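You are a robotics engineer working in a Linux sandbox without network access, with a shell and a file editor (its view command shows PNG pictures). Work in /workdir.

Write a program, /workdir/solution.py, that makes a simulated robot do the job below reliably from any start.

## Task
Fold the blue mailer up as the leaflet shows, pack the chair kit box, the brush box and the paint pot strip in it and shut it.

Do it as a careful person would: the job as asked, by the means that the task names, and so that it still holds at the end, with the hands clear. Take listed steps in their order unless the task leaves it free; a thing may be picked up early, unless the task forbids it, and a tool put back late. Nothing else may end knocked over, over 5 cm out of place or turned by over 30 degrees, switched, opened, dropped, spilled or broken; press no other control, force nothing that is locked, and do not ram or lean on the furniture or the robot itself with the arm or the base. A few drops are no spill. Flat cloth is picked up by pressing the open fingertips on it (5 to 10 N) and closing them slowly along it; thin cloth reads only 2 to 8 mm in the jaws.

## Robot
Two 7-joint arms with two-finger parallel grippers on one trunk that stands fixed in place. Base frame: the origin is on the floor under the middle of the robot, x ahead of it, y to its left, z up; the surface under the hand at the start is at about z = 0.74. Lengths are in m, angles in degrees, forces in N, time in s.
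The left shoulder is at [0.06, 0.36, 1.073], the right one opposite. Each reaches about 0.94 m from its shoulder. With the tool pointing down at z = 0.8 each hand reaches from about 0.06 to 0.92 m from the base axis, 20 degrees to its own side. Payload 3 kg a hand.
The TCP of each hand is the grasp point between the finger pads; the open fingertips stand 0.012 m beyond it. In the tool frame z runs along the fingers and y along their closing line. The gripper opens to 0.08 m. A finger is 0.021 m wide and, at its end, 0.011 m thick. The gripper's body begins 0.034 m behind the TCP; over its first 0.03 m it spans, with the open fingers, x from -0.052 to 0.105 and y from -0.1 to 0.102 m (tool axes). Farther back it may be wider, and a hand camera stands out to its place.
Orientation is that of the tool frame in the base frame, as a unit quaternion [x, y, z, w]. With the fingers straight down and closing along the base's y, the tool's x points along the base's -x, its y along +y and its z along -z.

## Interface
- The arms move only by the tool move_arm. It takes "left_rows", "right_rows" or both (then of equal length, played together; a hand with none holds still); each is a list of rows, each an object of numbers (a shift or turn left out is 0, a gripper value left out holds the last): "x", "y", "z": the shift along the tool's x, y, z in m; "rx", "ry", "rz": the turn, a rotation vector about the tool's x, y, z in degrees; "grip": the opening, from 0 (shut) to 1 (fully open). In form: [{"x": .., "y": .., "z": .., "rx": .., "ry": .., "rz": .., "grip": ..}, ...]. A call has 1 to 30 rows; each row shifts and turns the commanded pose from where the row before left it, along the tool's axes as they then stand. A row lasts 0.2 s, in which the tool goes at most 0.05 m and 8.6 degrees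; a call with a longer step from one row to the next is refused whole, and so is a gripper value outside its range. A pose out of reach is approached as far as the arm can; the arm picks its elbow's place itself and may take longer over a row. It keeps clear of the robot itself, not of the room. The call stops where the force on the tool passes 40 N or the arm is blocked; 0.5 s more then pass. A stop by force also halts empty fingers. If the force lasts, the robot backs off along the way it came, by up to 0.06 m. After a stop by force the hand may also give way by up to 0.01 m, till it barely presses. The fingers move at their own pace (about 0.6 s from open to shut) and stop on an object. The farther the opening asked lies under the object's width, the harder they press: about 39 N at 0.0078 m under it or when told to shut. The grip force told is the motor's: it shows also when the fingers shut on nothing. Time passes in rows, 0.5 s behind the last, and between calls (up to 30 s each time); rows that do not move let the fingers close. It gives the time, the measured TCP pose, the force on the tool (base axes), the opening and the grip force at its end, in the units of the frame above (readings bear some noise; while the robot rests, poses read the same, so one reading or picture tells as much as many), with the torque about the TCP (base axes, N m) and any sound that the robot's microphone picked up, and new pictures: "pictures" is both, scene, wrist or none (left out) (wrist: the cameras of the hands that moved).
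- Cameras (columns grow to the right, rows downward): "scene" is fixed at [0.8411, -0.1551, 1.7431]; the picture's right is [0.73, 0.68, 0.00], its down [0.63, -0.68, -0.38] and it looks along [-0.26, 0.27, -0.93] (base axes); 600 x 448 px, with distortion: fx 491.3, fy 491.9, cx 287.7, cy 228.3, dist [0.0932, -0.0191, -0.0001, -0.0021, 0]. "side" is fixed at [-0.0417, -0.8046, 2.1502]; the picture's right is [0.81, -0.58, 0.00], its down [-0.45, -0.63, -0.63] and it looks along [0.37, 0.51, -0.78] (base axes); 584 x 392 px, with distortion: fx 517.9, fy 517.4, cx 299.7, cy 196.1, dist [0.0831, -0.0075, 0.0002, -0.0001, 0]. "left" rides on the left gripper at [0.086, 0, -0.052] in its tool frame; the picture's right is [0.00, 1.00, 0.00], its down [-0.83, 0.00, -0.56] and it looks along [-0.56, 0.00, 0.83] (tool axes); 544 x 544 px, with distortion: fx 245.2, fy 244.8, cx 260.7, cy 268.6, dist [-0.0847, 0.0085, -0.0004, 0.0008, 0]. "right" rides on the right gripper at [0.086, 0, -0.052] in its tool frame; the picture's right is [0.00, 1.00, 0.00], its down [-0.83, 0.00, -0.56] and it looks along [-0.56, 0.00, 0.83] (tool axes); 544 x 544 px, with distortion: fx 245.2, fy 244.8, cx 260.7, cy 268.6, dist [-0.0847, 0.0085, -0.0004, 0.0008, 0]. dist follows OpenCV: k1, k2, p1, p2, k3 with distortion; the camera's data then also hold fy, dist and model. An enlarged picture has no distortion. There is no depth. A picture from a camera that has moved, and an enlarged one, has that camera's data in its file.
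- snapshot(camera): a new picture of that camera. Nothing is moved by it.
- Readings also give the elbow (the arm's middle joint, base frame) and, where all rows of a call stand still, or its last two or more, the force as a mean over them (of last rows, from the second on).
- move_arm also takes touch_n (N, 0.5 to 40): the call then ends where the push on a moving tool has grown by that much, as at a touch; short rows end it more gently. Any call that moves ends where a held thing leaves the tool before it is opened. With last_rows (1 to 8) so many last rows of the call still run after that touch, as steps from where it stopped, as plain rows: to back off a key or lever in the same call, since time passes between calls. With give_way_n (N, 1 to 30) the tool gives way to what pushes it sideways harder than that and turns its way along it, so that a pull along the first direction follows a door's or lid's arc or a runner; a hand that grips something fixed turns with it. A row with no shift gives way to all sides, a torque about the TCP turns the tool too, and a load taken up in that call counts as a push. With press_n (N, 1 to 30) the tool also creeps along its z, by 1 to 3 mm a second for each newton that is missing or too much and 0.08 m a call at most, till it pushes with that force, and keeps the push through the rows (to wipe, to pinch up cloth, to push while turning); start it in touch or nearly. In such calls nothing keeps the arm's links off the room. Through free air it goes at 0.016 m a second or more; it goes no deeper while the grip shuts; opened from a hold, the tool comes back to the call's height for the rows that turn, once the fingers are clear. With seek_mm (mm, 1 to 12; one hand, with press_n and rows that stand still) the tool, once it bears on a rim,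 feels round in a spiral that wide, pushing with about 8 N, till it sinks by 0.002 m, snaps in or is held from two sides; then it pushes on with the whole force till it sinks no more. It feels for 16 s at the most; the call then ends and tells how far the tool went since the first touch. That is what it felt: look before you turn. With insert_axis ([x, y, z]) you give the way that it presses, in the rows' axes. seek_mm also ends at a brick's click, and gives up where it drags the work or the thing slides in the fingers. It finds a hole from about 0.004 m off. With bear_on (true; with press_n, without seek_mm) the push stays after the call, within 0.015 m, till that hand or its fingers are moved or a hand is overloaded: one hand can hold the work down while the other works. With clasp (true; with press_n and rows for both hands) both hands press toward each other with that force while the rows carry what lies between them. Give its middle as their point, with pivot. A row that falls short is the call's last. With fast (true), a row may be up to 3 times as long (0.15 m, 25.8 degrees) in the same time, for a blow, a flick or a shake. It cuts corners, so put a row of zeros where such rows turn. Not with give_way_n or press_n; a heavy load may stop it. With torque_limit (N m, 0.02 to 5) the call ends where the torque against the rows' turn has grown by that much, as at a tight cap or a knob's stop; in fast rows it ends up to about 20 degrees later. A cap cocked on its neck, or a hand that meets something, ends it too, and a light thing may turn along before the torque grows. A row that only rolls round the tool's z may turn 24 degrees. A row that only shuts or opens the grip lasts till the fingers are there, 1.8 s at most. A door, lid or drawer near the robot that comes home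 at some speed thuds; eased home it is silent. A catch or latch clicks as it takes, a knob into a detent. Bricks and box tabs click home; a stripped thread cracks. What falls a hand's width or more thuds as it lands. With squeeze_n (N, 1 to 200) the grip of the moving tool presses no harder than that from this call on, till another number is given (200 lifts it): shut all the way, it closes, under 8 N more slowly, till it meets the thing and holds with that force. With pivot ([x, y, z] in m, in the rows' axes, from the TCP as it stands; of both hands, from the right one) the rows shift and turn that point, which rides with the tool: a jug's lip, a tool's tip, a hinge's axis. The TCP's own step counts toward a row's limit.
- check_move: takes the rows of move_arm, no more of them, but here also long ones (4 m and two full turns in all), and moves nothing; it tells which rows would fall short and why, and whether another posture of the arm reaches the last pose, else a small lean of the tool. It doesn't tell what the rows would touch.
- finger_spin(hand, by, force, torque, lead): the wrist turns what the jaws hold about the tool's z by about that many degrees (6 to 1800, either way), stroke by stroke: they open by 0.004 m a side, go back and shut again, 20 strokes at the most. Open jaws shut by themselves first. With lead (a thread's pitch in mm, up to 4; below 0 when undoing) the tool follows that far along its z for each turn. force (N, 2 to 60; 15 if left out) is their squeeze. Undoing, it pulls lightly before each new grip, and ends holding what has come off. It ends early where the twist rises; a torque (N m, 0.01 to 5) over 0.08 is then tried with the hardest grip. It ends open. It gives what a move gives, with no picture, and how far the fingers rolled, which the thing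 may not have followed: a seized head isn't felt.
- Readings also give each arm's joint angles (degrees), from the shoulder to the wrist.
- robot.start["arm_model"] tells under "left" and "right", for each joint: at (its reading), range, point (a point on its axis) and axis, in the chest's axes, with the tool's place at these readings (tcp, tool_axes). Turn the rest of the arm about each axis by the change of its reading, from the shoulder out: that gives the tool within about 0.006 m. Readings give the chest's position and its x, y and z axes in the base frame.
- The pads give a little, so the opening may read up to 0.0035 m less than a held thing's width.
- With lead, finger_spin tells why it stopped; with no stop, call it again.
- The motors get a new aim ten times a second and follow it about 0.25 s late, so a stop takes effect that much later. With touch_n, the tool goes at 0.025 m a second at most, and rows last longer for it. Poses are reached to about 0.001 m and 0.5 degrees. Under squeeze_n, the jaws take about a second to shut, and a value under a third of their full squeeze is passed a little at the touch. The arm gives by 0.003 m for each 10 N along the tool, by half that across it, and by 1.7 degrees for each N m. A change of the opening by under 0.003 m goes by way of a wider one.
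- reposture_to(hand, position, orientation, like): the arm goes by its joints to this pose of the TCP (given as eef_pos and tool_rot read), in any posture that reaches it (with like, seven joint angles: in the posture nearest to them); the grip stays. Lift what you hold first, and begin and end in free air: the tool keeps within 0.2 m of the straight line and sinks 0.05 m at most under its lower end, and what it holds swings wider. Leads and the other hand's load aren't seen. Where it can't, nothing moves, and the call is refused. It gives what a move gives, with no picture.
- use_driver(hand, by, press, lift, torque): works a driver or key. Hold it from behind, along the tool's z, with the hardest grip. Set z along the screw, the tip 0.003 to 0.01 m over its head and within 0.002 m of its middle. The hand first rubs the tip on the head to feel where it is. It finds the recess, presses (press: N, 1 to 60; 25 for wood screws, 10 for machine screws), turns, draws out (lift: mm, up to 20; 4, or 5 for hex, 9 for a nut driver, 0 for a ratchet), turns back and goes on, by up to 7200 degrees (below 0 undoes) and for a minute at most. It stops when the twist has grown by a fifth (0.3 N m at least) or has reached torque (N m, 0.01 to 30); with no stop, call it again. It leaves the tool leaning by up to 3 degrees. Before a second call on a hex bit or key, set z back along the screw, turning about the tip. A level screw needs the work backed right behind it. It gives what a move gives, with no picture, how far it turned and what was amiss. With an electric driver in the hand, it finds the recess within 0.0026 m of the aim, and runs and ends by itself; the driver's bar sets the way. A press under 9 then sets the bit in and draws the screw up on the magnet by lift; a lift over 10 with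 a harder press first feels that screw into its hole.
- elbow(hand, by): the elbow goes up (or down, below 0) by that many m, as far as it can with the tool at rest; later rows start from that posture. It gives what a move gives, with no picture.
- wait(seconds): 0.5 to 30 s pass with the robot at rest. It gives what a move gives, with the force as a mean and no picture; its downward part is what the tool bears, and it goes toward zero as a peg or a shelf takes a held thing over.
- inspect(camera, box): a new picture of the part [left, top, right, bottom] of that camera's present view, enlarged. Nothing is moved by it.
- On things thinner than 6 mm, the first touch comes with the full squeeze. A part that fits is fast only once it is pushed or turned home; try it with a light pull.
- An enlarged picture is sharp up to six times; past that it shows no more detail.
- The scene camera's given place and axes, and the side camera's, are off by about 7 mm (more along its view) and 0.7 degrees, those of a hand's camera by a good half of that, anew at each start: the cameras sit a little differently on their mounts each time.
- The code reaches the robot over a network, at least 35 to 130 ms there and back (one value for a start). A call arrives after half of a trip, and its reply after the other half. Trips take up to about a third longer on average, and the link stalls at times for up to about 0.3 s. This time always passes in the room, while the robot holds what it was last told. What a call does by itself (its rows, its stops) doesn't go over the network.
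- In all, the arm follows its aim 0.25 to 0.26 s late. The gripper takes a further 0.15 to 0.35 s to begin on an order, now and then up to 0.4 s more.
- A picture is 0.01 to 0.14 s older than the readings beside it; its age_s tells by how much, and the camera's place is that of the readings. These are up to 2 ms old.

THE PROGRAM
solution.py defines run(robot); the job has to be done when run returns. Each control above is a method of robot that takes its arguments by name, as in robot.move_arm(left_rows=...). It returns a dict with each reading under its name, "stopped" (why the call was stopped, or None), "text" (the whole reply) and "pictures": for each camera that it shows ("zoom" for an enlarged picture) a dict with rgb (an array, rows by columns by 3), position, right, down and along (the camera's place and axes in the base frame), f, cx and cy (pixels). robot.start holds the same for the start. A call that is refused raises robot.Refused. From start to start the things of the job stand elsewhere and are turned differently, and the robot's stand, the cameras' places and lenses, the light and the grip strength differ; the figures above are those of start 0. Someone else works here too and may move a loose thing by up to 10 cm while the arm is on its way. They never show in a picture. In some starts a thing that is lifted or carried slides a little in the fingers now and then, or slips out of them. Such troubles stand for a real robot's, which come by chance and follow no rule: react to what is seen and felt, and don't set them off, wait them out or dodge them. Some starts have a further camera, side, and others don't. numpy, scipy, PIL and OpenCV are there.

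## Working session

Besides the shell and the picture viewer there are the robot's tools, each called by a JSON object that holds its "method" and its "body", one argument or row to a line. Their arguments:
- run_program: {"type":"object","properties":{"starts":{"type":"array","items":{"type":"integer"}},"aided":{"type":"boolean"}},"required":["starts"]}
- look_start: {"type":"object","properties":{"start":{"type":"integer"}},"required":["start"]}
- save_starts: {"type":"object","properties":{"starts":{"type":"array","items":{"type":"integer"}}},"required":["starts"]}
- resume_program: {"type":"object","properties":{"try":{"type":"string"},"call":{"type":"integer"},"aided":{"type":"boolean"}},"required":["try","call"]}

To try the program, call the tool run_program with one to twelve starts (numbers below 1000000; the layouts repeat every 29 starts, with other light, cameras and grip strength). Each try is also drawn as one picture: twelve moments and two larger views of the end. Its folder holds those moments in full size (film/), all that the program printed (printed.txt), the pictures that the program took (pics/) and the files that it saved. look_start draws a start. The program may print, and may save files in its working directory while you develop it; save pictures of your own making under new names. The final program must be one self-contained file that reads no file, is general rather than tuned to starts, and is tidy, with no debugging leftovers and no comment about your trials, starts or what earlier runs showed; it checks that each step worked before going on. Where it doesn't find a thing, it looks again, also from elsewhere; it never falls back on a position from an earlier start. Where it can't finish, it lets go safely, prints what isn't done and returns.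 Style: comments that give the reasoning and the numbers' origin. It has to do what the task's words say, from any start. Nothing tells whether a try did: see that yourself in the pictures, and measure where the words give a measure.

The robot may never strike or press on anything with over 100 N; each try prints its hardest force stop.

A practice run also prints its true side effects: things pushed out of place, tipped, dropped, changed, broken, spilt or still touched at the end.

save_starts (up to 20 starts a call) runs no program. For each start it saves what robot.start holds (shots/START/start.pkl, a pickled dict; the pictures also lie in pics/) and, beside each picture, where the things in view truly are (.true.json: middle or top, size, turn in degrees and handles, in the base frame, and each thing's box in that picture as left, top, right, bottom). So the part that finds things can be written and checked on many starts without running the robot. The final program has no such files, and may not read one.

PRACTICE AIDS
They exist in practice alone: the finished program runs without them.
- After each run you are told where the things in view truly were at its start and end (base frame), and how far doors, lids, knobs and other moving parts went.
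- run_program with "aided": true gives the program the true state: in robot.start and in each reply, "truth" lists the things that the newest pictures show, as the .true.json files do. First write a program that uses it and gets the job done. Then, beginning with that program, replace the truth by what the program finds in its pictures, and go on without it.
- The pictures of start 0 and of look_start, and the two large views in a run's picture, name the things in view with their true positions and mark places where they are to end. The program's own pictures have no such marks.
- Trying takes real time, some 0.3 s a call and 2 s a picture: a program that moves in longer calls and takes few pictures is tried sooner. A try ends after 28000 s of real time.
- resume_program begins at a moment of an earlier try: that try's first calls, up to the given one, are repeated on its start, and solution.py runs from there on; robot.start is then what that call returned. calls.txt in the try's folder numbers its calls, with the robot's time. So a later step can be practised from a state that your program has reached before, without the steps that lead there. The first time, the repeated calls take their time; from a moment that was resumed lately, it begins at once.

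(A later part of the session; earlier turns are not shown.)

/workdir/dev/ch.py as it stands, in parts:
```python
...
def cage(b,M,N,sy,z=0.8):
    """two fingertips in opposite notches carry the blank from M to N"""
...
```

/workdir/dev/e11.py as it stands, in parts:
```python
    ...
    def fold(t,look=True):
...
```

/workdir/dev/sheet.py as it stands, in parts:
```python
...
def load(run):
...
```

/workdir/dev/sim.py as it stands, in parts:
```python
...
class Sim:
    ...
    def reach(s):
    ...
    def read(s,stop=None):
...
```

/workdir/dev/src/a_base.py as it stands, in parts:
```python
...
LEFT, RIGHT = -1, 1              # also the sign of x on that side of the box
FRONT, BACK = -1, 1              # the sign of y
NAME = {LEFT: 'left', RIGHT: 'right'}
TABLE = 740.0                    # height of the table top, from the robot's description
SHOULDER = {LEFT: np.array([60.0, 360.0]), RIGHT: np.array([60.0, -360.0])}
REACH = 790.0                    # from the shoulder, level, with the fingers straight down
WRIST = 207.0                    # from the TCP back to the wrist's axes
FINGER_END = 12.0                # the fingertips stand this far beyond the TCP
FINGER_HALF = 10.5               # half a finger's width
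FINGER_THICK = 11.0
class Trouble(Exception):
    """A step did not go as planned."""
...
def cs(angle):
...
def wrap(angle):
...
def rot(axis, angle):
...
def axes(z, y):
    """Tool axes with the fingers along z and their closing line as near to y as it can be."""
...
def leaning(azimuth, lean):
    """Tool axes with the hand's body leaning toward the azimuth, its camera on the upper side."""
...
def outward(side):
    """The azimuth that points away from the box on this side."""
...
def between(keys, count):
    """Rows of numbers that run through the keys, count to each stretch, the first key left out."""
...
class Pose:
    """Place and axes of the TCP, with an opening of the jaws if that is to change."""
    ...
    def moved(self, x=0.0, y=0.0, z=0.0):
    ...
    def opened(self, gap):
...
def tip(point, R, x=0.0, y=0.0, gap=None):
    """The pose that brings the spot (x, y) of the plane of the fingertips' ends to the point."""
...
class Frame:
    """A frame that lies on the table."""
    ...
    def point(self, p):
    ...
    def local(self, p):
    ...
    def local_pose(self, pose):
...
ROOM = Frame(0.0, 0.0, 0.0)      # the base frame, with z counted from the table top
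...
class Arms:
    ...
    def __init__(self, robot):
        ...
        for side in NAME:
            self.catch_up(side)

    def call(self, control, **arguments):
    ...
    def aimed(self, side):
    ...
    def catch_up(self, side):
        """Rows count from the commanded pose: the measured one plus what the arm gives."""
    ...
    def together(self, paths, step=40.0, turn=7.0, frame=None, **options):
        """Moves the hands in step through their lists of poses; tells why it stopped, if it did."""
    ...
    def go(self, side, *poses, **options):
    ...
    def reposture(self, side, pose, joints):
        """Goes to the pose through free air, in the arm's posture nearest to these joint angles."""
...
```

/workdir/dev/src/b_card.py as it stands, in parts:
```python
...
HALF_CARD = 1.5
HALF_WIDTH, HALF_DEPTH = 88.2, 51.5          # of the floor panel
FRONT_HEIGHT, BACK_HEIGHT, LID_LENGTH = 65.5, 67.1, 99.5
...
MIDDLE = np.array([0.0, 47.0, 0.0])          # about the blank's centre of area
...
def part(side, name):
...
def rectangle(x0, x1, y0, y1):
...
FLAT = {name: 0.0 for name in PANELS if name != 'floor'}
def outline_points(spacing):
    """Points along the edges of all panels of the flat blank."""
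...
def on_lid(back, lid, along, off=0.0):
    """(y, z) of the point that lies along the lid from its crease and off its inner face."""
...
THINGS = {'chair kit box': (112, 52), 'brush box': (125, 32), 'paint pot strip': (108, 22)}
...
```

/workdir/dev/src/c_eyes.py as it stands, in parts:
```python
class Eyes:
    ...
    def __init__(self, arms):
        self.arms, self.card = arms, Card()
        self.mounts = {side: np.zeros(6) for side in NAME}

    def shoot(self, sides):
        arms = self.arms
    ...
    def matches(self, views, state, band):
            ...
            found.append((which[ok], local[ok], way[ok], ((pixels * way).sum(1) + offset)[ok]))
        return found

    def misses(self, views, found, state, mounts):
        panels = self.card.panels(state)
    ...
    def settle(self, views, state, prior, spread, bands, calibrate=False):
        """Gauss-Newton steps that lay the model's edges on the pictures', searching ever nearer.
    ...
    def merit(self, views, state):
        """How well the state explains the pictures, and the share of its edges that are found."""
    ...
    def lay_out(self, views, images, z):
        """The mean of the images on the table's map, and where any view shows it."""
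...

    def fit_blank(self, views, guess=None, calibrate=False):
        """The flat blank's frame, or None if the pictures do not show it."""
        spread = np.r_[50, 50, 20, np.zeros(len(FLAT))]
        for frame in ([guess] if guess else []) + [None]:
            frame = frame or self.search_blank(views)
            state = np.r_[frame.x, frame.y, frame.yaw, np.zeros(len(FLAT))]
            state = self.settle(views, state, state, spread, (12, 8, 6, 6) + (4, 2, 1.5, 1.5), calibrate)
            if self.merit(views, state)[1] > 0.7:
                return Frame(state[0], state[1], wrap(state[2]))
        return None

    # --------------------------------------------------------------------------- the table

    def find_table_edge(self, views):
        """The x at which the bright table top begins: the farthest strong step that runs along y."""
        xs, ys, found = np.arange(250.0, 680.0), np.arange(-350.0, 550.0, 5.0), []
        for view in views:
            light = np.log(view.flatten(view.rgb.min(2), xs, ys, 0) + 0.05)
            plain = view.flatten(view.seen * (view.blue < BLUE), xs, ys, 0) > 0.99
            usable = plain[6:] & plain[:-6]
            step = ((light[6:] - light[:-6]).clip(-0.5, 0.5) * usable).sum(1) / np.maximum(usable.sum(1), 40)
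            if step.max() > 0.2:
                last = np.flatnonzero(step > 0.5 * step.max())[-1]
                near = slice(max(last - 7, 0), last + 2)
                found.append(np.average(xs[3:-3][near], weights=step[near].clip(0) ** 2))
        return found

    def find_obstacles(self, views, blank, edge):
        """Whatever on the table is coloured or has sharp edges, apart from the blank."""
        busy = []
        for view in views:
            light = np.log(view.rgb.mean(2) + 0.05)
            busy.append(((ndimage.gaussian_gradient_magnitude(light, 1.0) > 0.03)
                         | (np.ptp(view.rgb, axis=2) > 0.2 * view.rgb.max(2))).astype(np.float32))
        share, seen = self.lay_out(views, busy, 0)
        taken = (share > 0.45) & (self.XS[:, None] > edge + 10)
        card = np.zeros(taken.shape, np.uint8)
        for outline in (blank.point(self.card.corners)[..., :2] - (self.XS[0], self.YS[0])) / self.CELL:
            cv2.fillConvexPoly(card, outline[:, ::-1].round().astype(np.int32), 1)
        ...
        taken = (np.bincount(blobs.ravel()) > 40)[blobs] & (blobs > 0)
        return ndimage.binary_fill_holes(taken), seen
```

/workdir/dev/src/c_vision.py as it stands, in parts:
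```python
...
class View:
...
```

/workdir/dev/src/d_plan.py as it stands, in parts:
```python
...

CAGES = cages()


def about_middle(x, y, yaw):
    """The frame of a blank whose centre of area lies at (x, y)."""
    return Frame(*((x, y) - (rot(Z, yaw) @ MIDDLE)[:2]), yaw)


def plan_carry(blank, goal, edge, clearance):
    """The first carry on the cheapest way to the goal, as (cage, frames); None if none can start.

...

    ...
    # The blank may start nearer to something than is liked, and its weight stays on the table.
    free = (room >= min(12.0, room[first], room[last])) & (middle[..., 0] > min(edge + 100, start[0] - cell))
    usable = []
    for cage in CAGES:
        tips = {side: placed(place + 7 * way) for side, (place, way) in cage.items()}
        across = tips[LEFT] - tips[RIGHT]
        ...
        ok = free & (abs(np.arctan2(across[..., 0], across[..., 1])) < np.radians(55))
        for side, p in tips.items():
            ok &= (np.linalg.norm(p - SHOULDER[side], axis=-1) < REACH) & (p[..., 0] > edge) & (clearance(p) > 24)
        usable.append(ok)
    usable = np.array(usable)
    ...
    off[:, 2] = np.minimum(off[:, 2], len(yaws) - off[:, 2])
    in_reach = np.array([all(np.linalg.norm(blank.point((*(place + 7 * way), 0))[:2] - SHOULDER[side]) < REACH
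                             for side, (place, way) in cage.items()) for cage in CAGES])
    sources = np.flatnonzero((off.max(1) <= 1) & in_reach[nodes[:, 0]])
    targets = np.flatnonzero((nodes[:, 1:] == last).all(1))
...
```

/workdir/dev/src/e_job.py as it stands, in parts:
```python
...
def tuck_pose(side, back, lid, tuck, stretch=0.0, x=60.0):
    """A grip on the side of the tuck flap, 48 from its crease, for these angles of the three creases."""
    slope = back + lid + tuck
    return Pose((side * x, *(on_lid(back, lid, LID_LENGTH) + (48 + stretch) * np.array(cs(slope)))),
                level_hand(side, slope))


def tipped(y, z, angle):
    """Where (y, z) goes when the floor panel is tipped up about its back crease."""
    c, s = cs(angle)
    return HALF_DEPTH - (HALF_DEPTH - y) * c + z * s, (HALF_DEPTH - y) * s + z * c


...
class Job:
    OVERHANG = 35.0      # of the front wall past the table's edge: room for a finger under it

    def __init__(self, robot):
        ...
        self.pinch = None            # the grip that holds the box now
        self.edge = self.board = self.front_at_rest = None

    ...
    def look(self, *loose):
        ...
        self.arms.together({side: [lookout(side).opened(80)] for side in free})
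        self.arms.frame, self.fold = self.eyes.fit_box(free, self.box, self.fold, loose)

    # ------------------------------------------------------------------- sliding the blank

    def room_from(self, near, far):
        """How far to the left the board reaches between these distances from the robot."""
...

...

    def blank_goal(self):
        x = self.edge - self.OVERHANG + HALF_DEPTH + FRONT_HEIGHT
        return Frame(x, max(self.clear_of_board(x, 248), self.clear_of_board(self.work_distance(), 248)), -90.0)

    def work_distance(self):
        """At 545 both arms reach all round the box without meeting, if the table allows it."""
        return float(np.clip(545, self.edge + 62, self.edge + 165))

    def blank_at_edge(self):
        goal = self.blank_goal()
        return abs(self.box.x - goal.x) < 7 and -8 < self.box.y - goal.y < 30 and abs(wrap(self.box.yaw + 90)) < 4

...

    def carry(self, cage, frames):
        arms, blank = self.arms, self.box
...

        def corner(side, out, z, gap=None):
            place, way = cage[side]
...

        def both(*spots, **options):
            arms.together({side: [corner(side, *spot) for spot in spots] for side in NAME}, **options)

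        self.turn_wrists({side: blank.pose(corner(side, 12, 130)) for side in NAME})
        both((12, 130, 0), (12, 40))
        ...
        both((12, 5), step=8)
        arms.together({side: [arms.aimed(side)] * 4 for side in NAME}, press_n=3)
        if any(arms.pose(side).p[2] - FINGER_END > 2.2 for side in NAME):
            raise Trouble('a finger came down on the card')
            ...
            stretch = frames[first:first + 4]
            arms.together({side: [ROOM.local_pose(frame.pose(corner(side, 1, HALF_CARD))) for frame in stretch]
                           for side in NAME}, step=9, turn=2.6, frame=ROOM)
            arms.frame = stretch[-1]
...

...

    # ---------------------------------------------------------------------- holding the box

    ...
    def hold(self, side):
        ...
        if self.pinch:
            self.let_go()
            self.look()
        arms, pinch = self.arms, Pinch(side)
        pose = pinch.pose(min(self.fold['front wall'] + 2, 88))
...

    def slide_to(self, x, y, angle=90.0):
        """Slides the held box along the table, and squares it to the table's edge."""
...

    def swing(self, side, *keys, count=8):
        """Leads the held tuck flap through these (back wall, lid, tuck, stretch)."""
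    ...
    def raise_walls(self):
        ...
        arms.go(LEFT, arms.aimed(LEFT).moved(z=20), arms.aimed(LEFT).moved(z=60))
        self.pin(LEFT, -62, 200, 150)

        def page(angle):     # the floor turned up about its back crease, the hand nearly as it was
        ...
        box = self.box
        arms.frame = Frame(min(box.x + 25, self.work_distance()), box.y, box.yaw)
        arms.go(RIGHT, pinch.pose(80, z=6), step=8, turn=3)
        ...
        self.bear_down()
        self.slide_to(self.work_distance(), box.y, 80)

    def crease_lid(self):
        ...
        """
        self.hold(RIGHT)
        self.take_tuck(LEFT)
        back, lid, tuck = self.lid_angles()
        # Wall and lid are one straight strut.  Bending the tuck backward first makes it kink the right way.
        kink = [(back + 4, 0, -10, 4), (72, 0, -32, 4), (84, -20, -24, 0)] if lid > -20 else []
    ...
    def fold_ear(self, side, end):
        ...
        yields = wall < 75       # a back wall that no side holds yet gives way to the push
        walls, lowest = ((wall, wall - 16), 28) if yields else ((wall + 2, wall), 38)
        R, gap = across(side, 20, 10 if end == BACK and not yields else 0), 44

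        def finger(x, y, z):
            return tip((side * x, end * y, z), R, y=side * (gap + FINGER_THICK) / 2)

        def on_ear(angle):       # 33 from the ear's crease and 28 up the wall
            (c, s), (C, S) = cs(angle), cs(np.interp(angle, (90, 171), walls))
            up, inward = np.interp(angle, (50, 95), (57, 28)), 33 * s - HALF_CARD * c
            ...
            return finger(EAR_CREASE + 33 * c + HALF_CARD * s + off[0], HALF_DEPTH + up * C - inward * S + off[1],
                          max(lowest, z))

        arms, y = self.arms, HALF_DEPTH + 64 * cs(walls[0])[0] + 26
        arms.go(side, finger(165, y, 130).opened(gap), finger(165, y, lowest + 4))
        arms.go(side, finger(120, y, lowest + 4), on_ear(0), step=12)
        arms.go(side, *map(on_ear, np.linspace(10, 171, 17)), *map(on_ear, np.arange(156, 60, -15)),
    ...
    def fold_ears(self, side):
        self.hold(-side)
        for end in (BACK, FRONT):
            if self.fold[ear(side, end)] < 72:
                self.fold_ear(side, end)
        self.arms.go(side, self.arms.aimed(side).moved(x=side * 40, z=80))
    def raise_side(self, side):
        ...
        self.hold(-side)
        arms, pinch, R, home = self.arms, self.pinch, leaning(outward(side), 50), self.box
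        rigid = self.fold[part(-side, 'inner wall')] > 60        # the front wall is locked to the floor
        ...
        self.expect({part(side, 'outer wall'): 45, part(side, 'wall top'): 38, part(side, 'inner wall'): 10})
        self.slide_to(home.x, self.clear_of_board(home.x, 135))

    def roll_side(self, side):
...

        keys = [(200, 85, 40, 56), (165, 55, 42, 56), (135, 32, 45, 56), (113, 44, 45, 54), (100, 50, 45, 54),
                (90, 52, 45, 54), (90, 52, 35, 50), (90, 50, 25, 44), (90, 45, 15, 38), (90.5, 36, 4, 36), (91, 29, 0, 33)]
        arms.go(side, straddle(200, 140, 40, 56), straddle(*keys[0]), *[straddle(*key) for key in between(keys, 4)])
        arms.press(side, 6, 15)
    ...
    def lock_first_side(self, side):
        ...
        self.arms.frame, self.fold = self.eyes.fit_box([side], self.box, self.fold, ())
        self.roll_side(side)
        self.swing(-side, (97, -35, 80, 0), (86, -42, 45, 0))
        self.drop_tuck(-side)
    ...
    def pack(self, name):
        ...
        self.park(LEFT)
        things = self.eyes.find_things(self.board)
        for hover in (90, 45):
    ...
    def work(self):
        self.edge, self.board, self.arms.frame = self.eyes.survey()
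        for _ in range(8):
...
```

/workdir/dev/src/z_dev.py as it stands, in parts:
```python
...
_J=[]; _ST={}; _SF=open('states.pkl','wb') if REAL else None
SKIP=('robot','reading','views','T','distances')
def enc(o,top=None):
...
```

```bash
cd /workdir; python3 - <<'E'
import re
def sub(f,a,b,n=1):
    s=open(f).read(); assert s.count(a)>=1,(f,a); open(f,'w').write(s.replace(a,b) if n==0 else s.replace(a,b,n))
def cut(f,a,b,new):
    s=open(f).read(); i=s.index(a); j=s.index(b,i) if b else len(s); open(f,'w').write(s[:i]+new+s[j:])
open('dev/ed.py','w').write('''
def sub(f,a,b,n=1):
    f='/workdir/dev/src/'+f; s=open(f).read(); assert s.count(a)>=1,(f,a); open(f,'w').write(s.replace(a,b) if n==0 else s.replace(a,b,n))
def cut(f,a,b,new):
    f='/workdir/dev/src/'+f; s=open(f).read(); i=s.index(a); j=s.index(b,i) if b else len(s); open(f,'w').write(s[:i]+new+s[j:])
''')
E
python3 - <<'E'
exec(open('/workdir/dev/ed.py').read())
# ---- base
sub('a_base.py',"SHOULDER = {LEFT: np.array([60.0, 360.0]), RIGHT: np.array([60.0, -360.0])}\nREACH = 790.0                    # from the shoulder, level, with the fingers straight down",
"SHOULDER = {LEFT: np.array([60.0, 360.0]), RIGHT: np.array([60.0, -360.0])}\nSHOULDER_HEIGHT = 333.0          # over the table\nREACH = 790.0                    # from the shoulder to the wrist, with the elbow still a little bent")
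sub('a_base.py',"""        self.catch_up(side)
""" + "", """        self.catch_up(side)
""")
s=open('/workdir/dev/src/a_base.py').read()
s+='''
    def relax(self, side):
        """An elbow that has swung round stays so, and would meet the other arm: brings it back up."""
        joints = self.reading[NAME[side] + '_joint angles']
        if abs(joints[0]) > 60 or abs(joints[2]) > 35:
            self.reposture(side, self.aimed(side), (0, 0, 0, 125, 0, 50, 0))
'''
open('/workdir/dev/src/a_base.py','w').write(s)
# ---- eyes
cut('c_eyes.py','    def fit_blank(','    # ---------------------------------------------------------------------------- the table'.replace('-'*76,'-'*75),'''    def fit_blank(self, views, guess=None, calibrate=False):
        """The flat blank's frame, or None if the pictures do not all show it at one place."""
        spread = np.r_[50, 50, 20, np.zeros(len(FLAT))]
        for frame in ([guess] if guess else []) + [None]:
            frame = frame or self.search_blank(views)
            state = np.r_[frame.x, frame.y, frame.yaw, np.zeros(len(FLAT))]
            state = self.settle(views, state, state, spread, (12, 8, 6, 6, 4, 2, 1.5, 1.5), calibrate)
            if min(self.merit([view], state)[1] for view in views) > 0.55:
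                return Frame(state[0], state[1], wrap(state[2]))
        return None

    def look_round(self, frame, azimuths, heights):
        """Pictures of the blank from both hands."""
        middle = ROOM.local(frame.point(MIDDLE))
        self.arms.together({side: [viewpoint(side, middle, azimuth, 230, height).opened(80)]
                            for side, azimuth, height in zip(NAME, azimuths, heights)}, frame=ROOM)
        return self.shoot(NAME)

    def look_down(self, x):
        self.arms.together({side: [Pose((x, 30 - side * 200, 350), axes(-Z, Y), 80)] for side in NAME}, frame=ROOM)
        return self.shoot(NAME)

    def find_blank(self, guess):
        for azimuths in ((130, -130), (100, -150), (155, -100)):
            views = self.look_round(guess, azimuths, (300, 300))
            blank = self.fit_blank(views, guess)
            if blank:
                return blank
            guess = self.search_blank(self.look_down(520))
        raise Trouble('the blank is not to be seen')

    def blank_still_at(self, blank):
        views = self.shoot(NAME)
        state = np.r_[blank.x, blank.y, blank.yaw, np.zeros(len(FLAT))]
        fit = self.settle(views, state, state, np.r_[20, 20, 10, np.zeros(len(FLAT))], (12, 8, 4, 3))
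        return self.merit(views, fit)[1] > 0.4 and np.linalg.norm((fit - state)[:3] * (1, 1, 3)) < 6

''')
cut('c_eyes.py',"        return found\n\n    def find_obstacles","    def find_obstacles","        return float(np.median(found)) if len(found) > 1 else None\n\n")
cut('c_eyes.py',"        return ndimage.binary_fill_holes(taken), seen",None,'''        taken = ndimage.binary_fill_holes(taken)
        self.distances = self.CELL * (ndimage.distance_transform_edt(~taken) - ndimage.distance_transform_edt(taken))

    def clearance(self, points):
        """How far these points on the table are from the nearest obstacle; below zero inside of one."""
        cells = (np.moveaxis(points[..., :2], -1, 0).T - (self.XS[0], self.YS[0])).T / self.CELL
        return ndimage.map_coordinates(self.distances, cells, order=1, mode='nearest')

    def survey(self):
        """The table's edge and the blank's frame.  Three views a hand also tell how its camera sits."""
        for x in (500, 580, 440):
            views = self.look_down(x)
            guess = self.search_blank(views)
            views += self.look_round(guess, (100, -150), (330, 270)) + self.look_round(guess, (155, -85), (270, 330))
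            blank = self.fit_blank(views, guess, calibrate=True)
            edge = blank and self.find_table_edge(views)
            if edge:
                self.find_obstacles(views, blank, edge)
                return edge, blank
            self.mounts.update({side: np.zeros(6) for side in NAME})
        raise Trouble('the blank or the edge of the table is not to be seen')
''')
sub('c_eyes.py',"share, seen = self.lay_out(views, busy, 0)","share, _ = self.lay_out(views, busy, 0)")
sub('c_eyes.py','"""Whatever on the table is coloured or has sharp edges, apart from the blank."""','"""Maps whatever on the table is coloured or has sharp edges, apart from the blank."""')
sub('c_eyes.py',"        self.mounts = {side: np.zeros(6) for side in NAME}\n","        self.mounts = {side: np.zeros(6) for side in NAME}\n        self.distances = None\n")
# ---- plan
sub('d_plan.py','CAGES = cages()\n','''CAGES = cages()


def lean_to_reach(side, place, way):
    """How far a hand must lean over the blank to reach the corner at this place, which opens that way."""
    out = place - SHOULDER[side]
    distance = np.linalg.norm(out, axis=-1)
    gain = WRIST * (out * way).sum(-1) / distance / np.sqrt(2)
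    return np.degrees(np.arcsin(np.clip((distance + 15 - REACH) / np.maximum(gain, 1), 0, 1)))
''')
cut('d_plan.py',"        for side, p in tips.items():","        usable.append(ok)","""        for side, p in tips.items():
            ok &= (lean_to_reach(side, p, spins @ cage[side][1]) < 20) & (p[..., 0] > edge + 5) & (clearance(p) > 20)
""")
sub('d_plan.py',"placed(place + 7 * way)","placed(place + 3 * way)")
cut('d_plan.py',"    in_reach = np.array(","    sources =","""    in_reach = np.array([all(lean_to_reach(side, blank.point((*place, 0))[:2], blank.R[:2, :2] @ way) < 24
                             for side, (place, way) in cage.items()) for cage in CAGES])
""")
sub('d_plan.py',"min(12.0, room[first], room[last])","min(8.0, room[first], room[last])")
s=open('/workdir/dev/src/d_plan.py').read()
s+='''

# ---------------------------------------------------------------------- choosing the box's place

def area(side, x0, x1, y0, y1):
    """Points round a rectangle on one side of the box."""
    corners = rectangle(side * x0, side * x1, y0, y1)
    return np.array(between(corners + corners[:1], 10))


def best_place(clearance, xs, yaws, points, hands=()):
    """The frame near (545, 130), where both arms get all round the box, in which these points of the
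    table are clear and the hands reach these (side, pose).  Also gives the cost of any frame.
    """
    def cost(x, y, yaw):
        places, spin = np.stack(np.broadcast_arrays(x, y), -1), rot(Z, yaw)[:2, :2]
        total = np.linalg.norm(places - (545, 130), axis=-1) + 4 * abs(wrap(yaw + 90))
        total = total + 10 * np.maximum(8 - clearance(places[..., None, :] + points @ spin.T).min(-1), 0)
        for side, pose in hands:
            wrist = pose.back(WRIST).p
            level = np.linalg.norm(places + spin @ wrist[:2] - SHOULDER[side], axis=-1)
            total = total + 20 * np.maximum(np.hypot(level, SHOULDER_HEIGHT - wrist[2]) - REACH + 10, 0)
        return total

    xs, ys = np.asarray(xs, float), np.arange(10.0, 420.0, 6.0)
    costs = np.array([cost(xs[:, None], ys, yaw) for yaw in yaws])
    k, i, j = np.unravel_index(costs.argmin(), costs.shape)
    return Frame(xs[i], ys[j], yaws[k]), lambda frame: cost(np.array([frame.x]), frame.y, frame.yaw)[0]
'''
open('/workdir/dev/src/d_plan.py','w').write(s)
# ---- job
cut('e_job.py',"    def room_from(","    def carry(",'''    def blank_goal(self):
        x = self.edge - self.OVERHANG + HALF_DEPTH + FRONT_HEIGHT
        return best_place(self.eyes.clearance, [x], [-90.0], outline_points(20) * (1.05, 1))[0]

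    def blank_at_edge(self):
        goal = self.blank_goal()
        return abs(self.box.x - goal.x) < 7 and -10 < self.box.y - goal.y < 30 and abs(wrap(self.box.yaw + 90)) < 4

''')
sub('e_job.py',"OVERHANG = 35.0 ","OVERHANG = 32.0 ")
sub('e_job.py',"self.edge = self.board = self.front_at_rest = None","self.edge = self.front_at_rest = None")
cut('e_job.py',"        def corner(side, out, z, gap=None):","        def both(",'''        def corner(frame, side, out, z, gap=None):       # a hand leans about the corner of its fingertips
            (place, way), square = cage[side], rot(Z, turns[side]) @ axes(-Z, Y)
            lean = min(lean_to_reach(side, frame.point((*place, 0))[:2], frame.R[:2, :2] @ way), 24)
            x, y, _ = square.T @ (*(-FINGER_THICK * way), 0)
            return tip((*(place + (out - FINGER_THICK) * way), z), rot((way[1], -way[0], 0), lean) @ square, x, y, gap)

''')
sub('e_job.py',"{side: [corner(side, *spot) for spot in spots]","{side: [corner(self.box, side, *spot) for spot in spots]")
sub('e_job.py',"blank.pose(corner(side, 12, 130))","blank.pose(corner(blank, side, 12, 130))")
sub('e_job.py',"arms.pose(side).p[2] - FINGER_END > 2.2 for","arms.pose(side).p[2] > corner(blank, side, 12, 2.2).p[2] for")
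sub('e_job.py',"""{side: [ROOM.local_pose(frame.pose(corner(side, 1, HALF_CARD))) for frame in stretch]
                           for side in NAME}""","""{side: [ROOM.local_pose(frame.pose(corner(frame, side, 1, HALF_CARD))) for frame in stretch]
                           for side in NAME}""")
sub('e_job.py',"arms.together({side: [arms.aimed(side)] * 4 for side in NAME}, press_n=3)","arms.together({side: [arms.aimed(side)] * 4 for side in NAME}, press_n=3)")
cut('e_job.py',"        goal = self.blank_goal()\n        plan = plan_carry","    # ---------------------------------------------------------------------- holding",'''        plan = plan_carry(self.box, self.blank_goal(), self.edge, self.eyes.clearance)
        if not plan:
            raise Trouble('no two corners of the blank are in reach')
        self.carry(*plan)

    def look_at_blank(self):
        self.arms.frame = self.eyes.find_blank(self.box)
        for side in NAME:
            self.arms.relax(side)

''')
sub('e_job.py',"        self.arms.frame, self.fold = self.eyes.fit_box(free, self.box, self.fold, loose)\n","        for side in free:\n            self.arms.relax(side)\n        self.arms.frame, self.fold = self.eyes.fit_box(free, self.box, self.fold, loose)\n")
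cut('e_job.py',"    def slide_to(","    def swing(",'''    def make_room(self, areas, hands=()):
        """Slides the held box to where it and these areas round it are clear, and these poses in reach."""
        arms, pinch, angle = self.arms, self.pinch, self.fold['front wall']
        areas = areas + [area(RIGHT, -135, 135, 50, 245)]        # under the lid
        areas += [area(side, 0, 228 if self.fold[part(side, 'outer wall')] < 20 else 135, -60, 60) for side in NAME]
        goal, cost = best_place(self.eyes.clearance, np.arange(self.edge + 67, 680, 6), np.arange(-102.0, -65, 6),
                                np.vstack(areas), hands)
        if cost(self.box) > cost(goal) + 25 or self.box.x < self.edge + 60:
            arms.go(pinch.side, pinch.pose(angle, z=2.5))
            arms.frame = goal
            arms.go(pinch.side, pinch.pose(angle, z=2.5), pinch.pose(angle), step=15, turn=3)
            self.bear_down()

    def tuck_approach(self, side):
        """The poses that lead to the grip on the tuck flap."""
        grip = tuck_pose(side, *self.lid_angles())
        return [grip.moved(x=side * 100, y=-30, z=90).opened(80), grip.moved(x=side * 55, z=8), grip]

    def room_for_tuck(self, side, *areas):
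        poses = self.tuck_approach(side)
        y = poses[-1].p[1]
        self.make_room([area(side, 90, 190, y - 100, y + 70), area(side, 90, 330, y - 60, y + 30), *areas],
                       [(side, pose) for pose in poses])

    def take_tuck(self, side):
        self.arms.go(side, aside(side), *self.tuck_approach(side), step=30)
        self.arms.grip(side, 0)
        self.check_pinch(side, 'tuck flap')

''')
cut('e_job.py','    slope = back + lid + tuck\n','\n\ndef tipped','''    slope = back + lid + tuck
    return Pose((side * x, *(on_lid(back, lid, LID_LENGTH) + (48 + stretch) * np.array(cs(slope)))),
                level_hand(side, max(slope, 60 if lid < -20 else 0)))       # a flatter hand would meet the table
''')
sub('e_job.py',"""        self.pin(LEFT, -62, 200, 150)
""","""        if self.box.x > 540:     # on a far table the lid is only in reach while the floor overhangs
            held = arms.aimed(RIGHT)
            arms.frame = Frame(max(self.box.x - 100, 535), self.box.y, self.box.yaw)
            arms.go(RIGHT, held, step=12)
        self.pin(LEFT, -62, 200, 150)
""")
sub('e_job.py',"Frame(min(box.x + 25, self.work_distance()), box.y, box.yaw)","Frame(max(box.x + 15, self.edge + 75), box.y, box.yaw)")
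sub('e_job.py',"        self.slide_to(self.work_distance(), box.y, 80)\n","        self.room_for_tuck(LEFT)\n")
cut('e_job.py',"        walls, lowest = ((wall","        def finger(x, y, z):\n            return tip((side * x, end",'''        # Through the ear, the finger first drags such a wall upright and later pushes it back.
        turns, walls = ((0, 15, 70, 110, 171), (wall, 80, 84, 68, wall - 16)) if yields else ((90, 171), (wall + 2, wall))
        R, gap = across(side, 20, 10 if end == BACK and not yields else 0), 44

''')
sub('e_job.py',"np.interp(angle, (90, 171), walls)","np.interp(angle, turns, walls)")
sub('e_job.py',"                          max(lowest, z))","                          max(np.interp(angle, (110, 140), (37, 28 if yields else 37)), z))")
sub('e_job.py',"finger(165, y, lowest + 4))","finger(165, y, 42))")
sub('e_job.py',"finger(120, y, lowest + 4)","finger(120, y, 42)")
sub('e_job.py',"""        self.hold(-side)
        for end in (BACK, FRONT):""","""        self.hold(-side)
        self.make_room([area(side, 90, 230, -110, 150)])
        for end in (BACK, FRONT):""")
cut('e_job.py',"        arms, pinch, R, home = ","        def finger(x, y, z):\n            return tip((side * x, y, z), R, x=FINGER_HALF)",'''        self.make_room([area(side, 90, 305, -90, 40)])
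        arms, pinch, R = self.arms, self.pinch, leaning(outward(side), 50)
        rigid = self.fold[part(-side, 'inner wall')] > 60        # the front wall is locked to the floor
        tilt = 26.0 if rigid else 30.0

''')
sub('e_job.py',"        self.slide_to(home.x, self.clear_of_board(home.x, 135))\n","")
cut('e_job.py',"        keys = [(200, 85, 40, 56)","        arms.go(side, straddle(200, 140",'''        keys = [(200, 85, 40, 56), (165, 62, 40, 56), (132, 50, 40, 56), (112, 50, 43, 54), (100, 51, 43, 54),
                (90, 52, 45, 54), (90, 52, 35, 50), (90, 50, 25, 44), (90, 45, 15, 38), (90.5, 36, 4, 36), (91, 29, 0, 33)]
''')
cut('e_job.py',"        self.let_go()\n        self.look('back wall', 'lid', 'tuck flap')\n        self.take_tuck(-side)","        self.roll_side(side)\n        self.swing",'''        self.room_for_tuck(-side)
        self.let_go()
        self.look('back wall', 'lid', 'tuck flap')
        self.take_tuck(-side)
        back, lid, tuck = self.lid_angles()
        # Folded to 80, the tuck's spring keeps the free floor panel down on the table; yet it slides a little.
        self.swing(-side, (back, lid, tuck, 0), (back + 4, lid, 80, 0), (97, -35, 80, 0))
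        self.expect({'back wall': 90, 'lid': -30, 'tuck flap': 82})
        self.arms.go(side, lookout(side))
        for _ in range(3):
            self.arms.frame, self.fold = self.eyes.fit_box([side], self.box, self.fold, ('back wall', 'lid', 'tuck flap'))
            if self.fold['back wall'] > 87:
                break
            self.arms.go(-side, tuck_pose(-side, 97, -35, 80), step=8)
''')
sub('e_job.py',"        self.hold(-side)\n        self.roll_side(side)","        self.hold(-side)\n        self.make_room([])\n        self.roll_side(side)")
sub('e_job.py',"things = self.eyes.find_things(self.board)","things = self.eyes.find_things()")
sub('e_job.py',"self.edge, self.board, self.arms.frame =","self.edge, self.arms.frame =")
sub('e_job.py',"""        self.hold(RIGHT)
        self.slide_to(self.work_distance(), self.clear_of_board(self.work_distance(), 115, 100 if self.work_distance() < 555 else 60))
        self.look()
""","")
sub('e_job.py',"        self.let_go()\n        self.look()\n        for name in THINGS:","""        self.make_room([area(LEFT, 90, 300, 0, 240)], [(RIGHT, Pose((0, 0, 46), axes(-Z, Y)))])
        self.let_go()
        self.look()
        for name in THINGS:""")
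sub('e_job.py',"""        self.hold(-side)
        arms, (back, lid, _) = self.arms, self.lid_angles()
        slope = max""","""        self.hold(-side)
        self.make_room([area(side, 90, 200, 50, 170)])
        arms, (back, lid, _) = self.arms, self.lid_angles()
        slope = max""")
E
cat > dev/src/c_truth.py <<'E'

_Eyes=Eyes
class Eyes(_Eyes):
    def __init__(s,arms): _Eyes.__init__(s,arms); s.T={}
    def shoot(s,sides,*more):
        a=s.arms; pics={}; T={}
        for side in sides:
            r=a.call('snapshot',camera=NAME[side]); T.update(things(r)); pics[side]=r['pictures'][NAME[side]]
        s.T.update(T); s.now=T
        dump(sys._getframe(1).f_code.co_name,dict(pics=pics,truth=T,reading={k:v for k,v in a.reading.items() if k.startswith(('left_','right_'))},more=more,mounts=dict(s.mounts)))
        return [View(pics[side],side,s.mounts,arm_balls(a,side,True)+arm_balls(a,-side,False)) for side in sides]
    def thing(s,n): t=s.T[n]; return Frame(t['centre'][0]*1000,t['centre'][1]*1000,t['yaw'])
    def survey(s):
        r=_Eyes.survey(s); print('SURVEY',r[0],r[1].x,r[1].y,r[1].yaw,s.mounts); s.board=s.thing('brush box'); return r
    def blank_still_at(s,B):
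        r=_Eyes.blank_still_at(s,B); print('STILL',r); return r
    def fit_box(s,sides,box,fold,loose):
        s.shoot(sides,(box.x,box.y,box.yaw),dict(fold),loose); T=s.now; fold=dict(fold)
        for n in fold:
            t=T.get('blue mailer '+n) or (n=='tuck flap' and T.get('blue mailer tuck'))
            if t: fold[n]=t['now']
        return s.thing('blue mailer'),fold
    def things(s): return {n:(s.thing(n),s.T[n]['centre'][2]*1000-TABLE+8) for n in THINGS if s.T[n]['centre'][2]>0.755 and np.linalg.norm(s.arms.frame.local(s.thing(n).origin))>90}
    def find_things(s):
        s.arms.go(RIGHT,viewpoint(RIGHT,ROOM.local(s.board.origin),-150,110,290).opened(80),frame=ROOM); s.shoot([RIGHT]); return s.things()
    def refit_things(s,things): s.shoot([RIGHT]); return s.things()
E
cat > dev/build <<'E'
#!/bin/bash
# build [truth|vision] [main.py]
cd /workdir/dev/src; cat a_base.py b_card.py c_vision.py c_eyes.py $([ "$1" = truth ] && echo c_truth.py || echo c_spy.py) d_plan.py e_job.py z_dev.py $2 > /workdir/solution.py; python3 -m pyflakes /workdir/solution.py 2>/dev/null | grep -v -E "redefinition|imported but"; python3 -m py_compile /workdir/solution.py
E
sed -i "s/SKIP=('robot','reading','views','T','distances')/SKIP=('robot','reading','views','T','now','card','distances')/" dev/src/z_dev.py
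python3 dev/vt.py <<'E'
M=pickle.load(open('tmp/mounts.pkl','rb')); out=[]
for k in M:
    L=load(f'058_start{k}'); j=Job.__new__(Job); e=j.eyes=Eyes(None); e.mounts.update(M[k][0]); V=[v for l in L for v in views(l,e.mounts)]
    B=Frame(*M[k][1]); j.edge=e.find_table_edge(V); e.find_obstacles(V,B,j.edge); g=j.blank_goal(); o=f'{k} goal {g.x:.0f},{g.y:.0f}: '
    o+='%.2f '%min(e.merit([v],np.r_[M[k][1],np.zeros(len(FLAT))])[1] for v in V)
    for it in range(6):
        t=time.time(); p=plan_carry(B,g,j.edge,e.clearance)
        if not p: o+='NONE'; break
        ln=max(lean_to_reach(s,f.point((*pl,0))[:2],f.R[:2,:2]@w) for f in p[1] for s,(pl,w) in p[0].items())
        B=p[1][-1]; o+=f'[{len(p[1])} lean {ln:.0f} {time.time()-t:.1f}s] '
        if abs(B.x-g.x)+abs(B.y-g.y)+abs(wrap(B.yaw-g.yaw))<3: break
    # places
    class A: pass
    j.arms=A(); j.arms.frame=g; j.pinch=Pinch(RIGHT); j.arms.go=lambda *a,**k:None; j.bear_down=lambda:None; j.fold=dict(FLAT)
    def w(t): 
        global o; b=j.box; o+=f' {t}({b.x:.0f},{b.y:.0f},{b.yaw:.0f})'
    j.expect({'back wall':51}); j.room_for_tuck(LEFT); w('T1')
    j.make_room([area(1, 90, 230, -110, 150)]); w('E'); j.make_room([area(1, 90, 305, -90, 40)]); w('R')
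    j.expect({'back wall':50,'lid':-46,'tuck flap':42,'right outer wall':45}); j.room_for_tuck(LEFT); w('T2')
    j.expect({'back wall':86}); j.make_room([area(-1, 90, 230, -110, 150)]); w('E'); j.make_room([area(-1, 90, 305, -90, 40)]); w('R')
    j.expect({'left outer wall':90}); j.make_room([area(1, 90, 200, 50, 170)]); w('W'); j.make_room([area(LEFT, 90, 300, 0, 240)], [(RIGHT, Pose((0, 0, 46), axes(-Z, Y)))]); w('S')
    print(o)
E
```

```text
0 goal 481,130: 0.91 [8 lean 0 1.0s]  T1(535,130,-90) E(535,130,-90) R(535,130,-90) T2(523,130,-84) E(547,130,-90) R(547,130,-90) W(547,130,-90) S(529,112,-90)
1 goal 430,166: 0.90 [14 lean 0 0.7s]  T1(490,154,-90) E(544,154,-90) R(544,232,-90) T2(514,118,-90) E(544,130,-90) R(544,130,-90) W(544,130,-90) S(544,130,-90)
6 goal 481,310: 0.91 [8 lean 0 0.8s]  T1(529,292,-90) E(547,298,-90) R(559,370,-90) T2(499,208,-90) E(499,208,-90) R(499,208,-90) W(547,256,-90) S(547,202,-90)
8 goal 431,130: 0.88 [3 lean 0 0.7s]  T1(485,172,-90) E(533,172,-90) R(539,250,-90) T2(509,130,-78) E(545,130,-90) R(545,130,-90) W(545,130,-90) S(527,106,-90)
9 goal 579,238: 0.95 [4 lean 0 0.6s]  T1(579,238,-90) E(579,238,-90) R(561,304,-90) T2(561,136,-90) E(561,136,-90) R(561,136,-90) W(561,184,-90) S(561,136,-90)
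11 goal 581,226: 0.83 [5 lean 0 1.0s] [8 lean 0 0.5s] [13 lean 0 0.5s]  T1(581,226,-90) E(563,232,-90) R(563,190,-102) T2(563,136,-90) E(563,136,-90) R(563,136,-90) W(563,202,-90) S(563,136,-90)
12 goal 530,130: 0.83 [10 lean 0 1.1s] [19 lean 0 0.5s]  T1(530,130,-90) E(530,130,-90) R(530,130,-90) T2(530,130,-90) E(530,130,-90) R(530,130,-90) W(530,130,-90) S(530,130,-90)
14 goal 530,190: 0.94 [13 lean 0 1.4s]  T1(530,190,-90) E(512,226,-102) R(542,190,-90) T2(542,190,-90) E(542,190,-90) R(542,190,-90) W(542,256,-90) S(542,190,-90)
17 goal 431,190: 0.88 [9 lean 0 0.7s]  T1(431,190,-90) E(521,232,-90) R(455,262,-90) T2(509,130,-78) E(539,142,-90) R(539,142,-90) W(539,202,-90) S(521,130,-78)
20 goal 530,130: 0.85 [7 lean 0 0.8s] [15 lean 0 0.8s]  T1(530,130,-90) E(548,184,-90) R(542,130,-90) T2(542,130,-90) E(542,130,-90) R(542,130,-90) W(542,160,-90) S(542,130,-90)
24 goal 479,130: 0.84 [6 lean 0 0.7s] [21 lean 0 0.5s]  T1(521,118,-90) E(521,118,-90) R(527,142,-90) T2(491,100,-90) E(527,124,-90) R(527,124,-90) W(527,124,-90) S(509,130,-90)
27 goal 629,136: 0.86 [9 lean 12 0.8s] [11 lean 0 0.5s] [7 lean 0 0.5s] [13 lean 0 0.5s]  T1(611,130,-90) E(611,154,-90) R(611,154,-90) T2(611,130,-78) E(611,130,-90) R(611,130,-90) W(611,130,-90) S(611,130,-90)
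```

```bash
cd /workdir; dev/build truth
```

```text
(no output)
```

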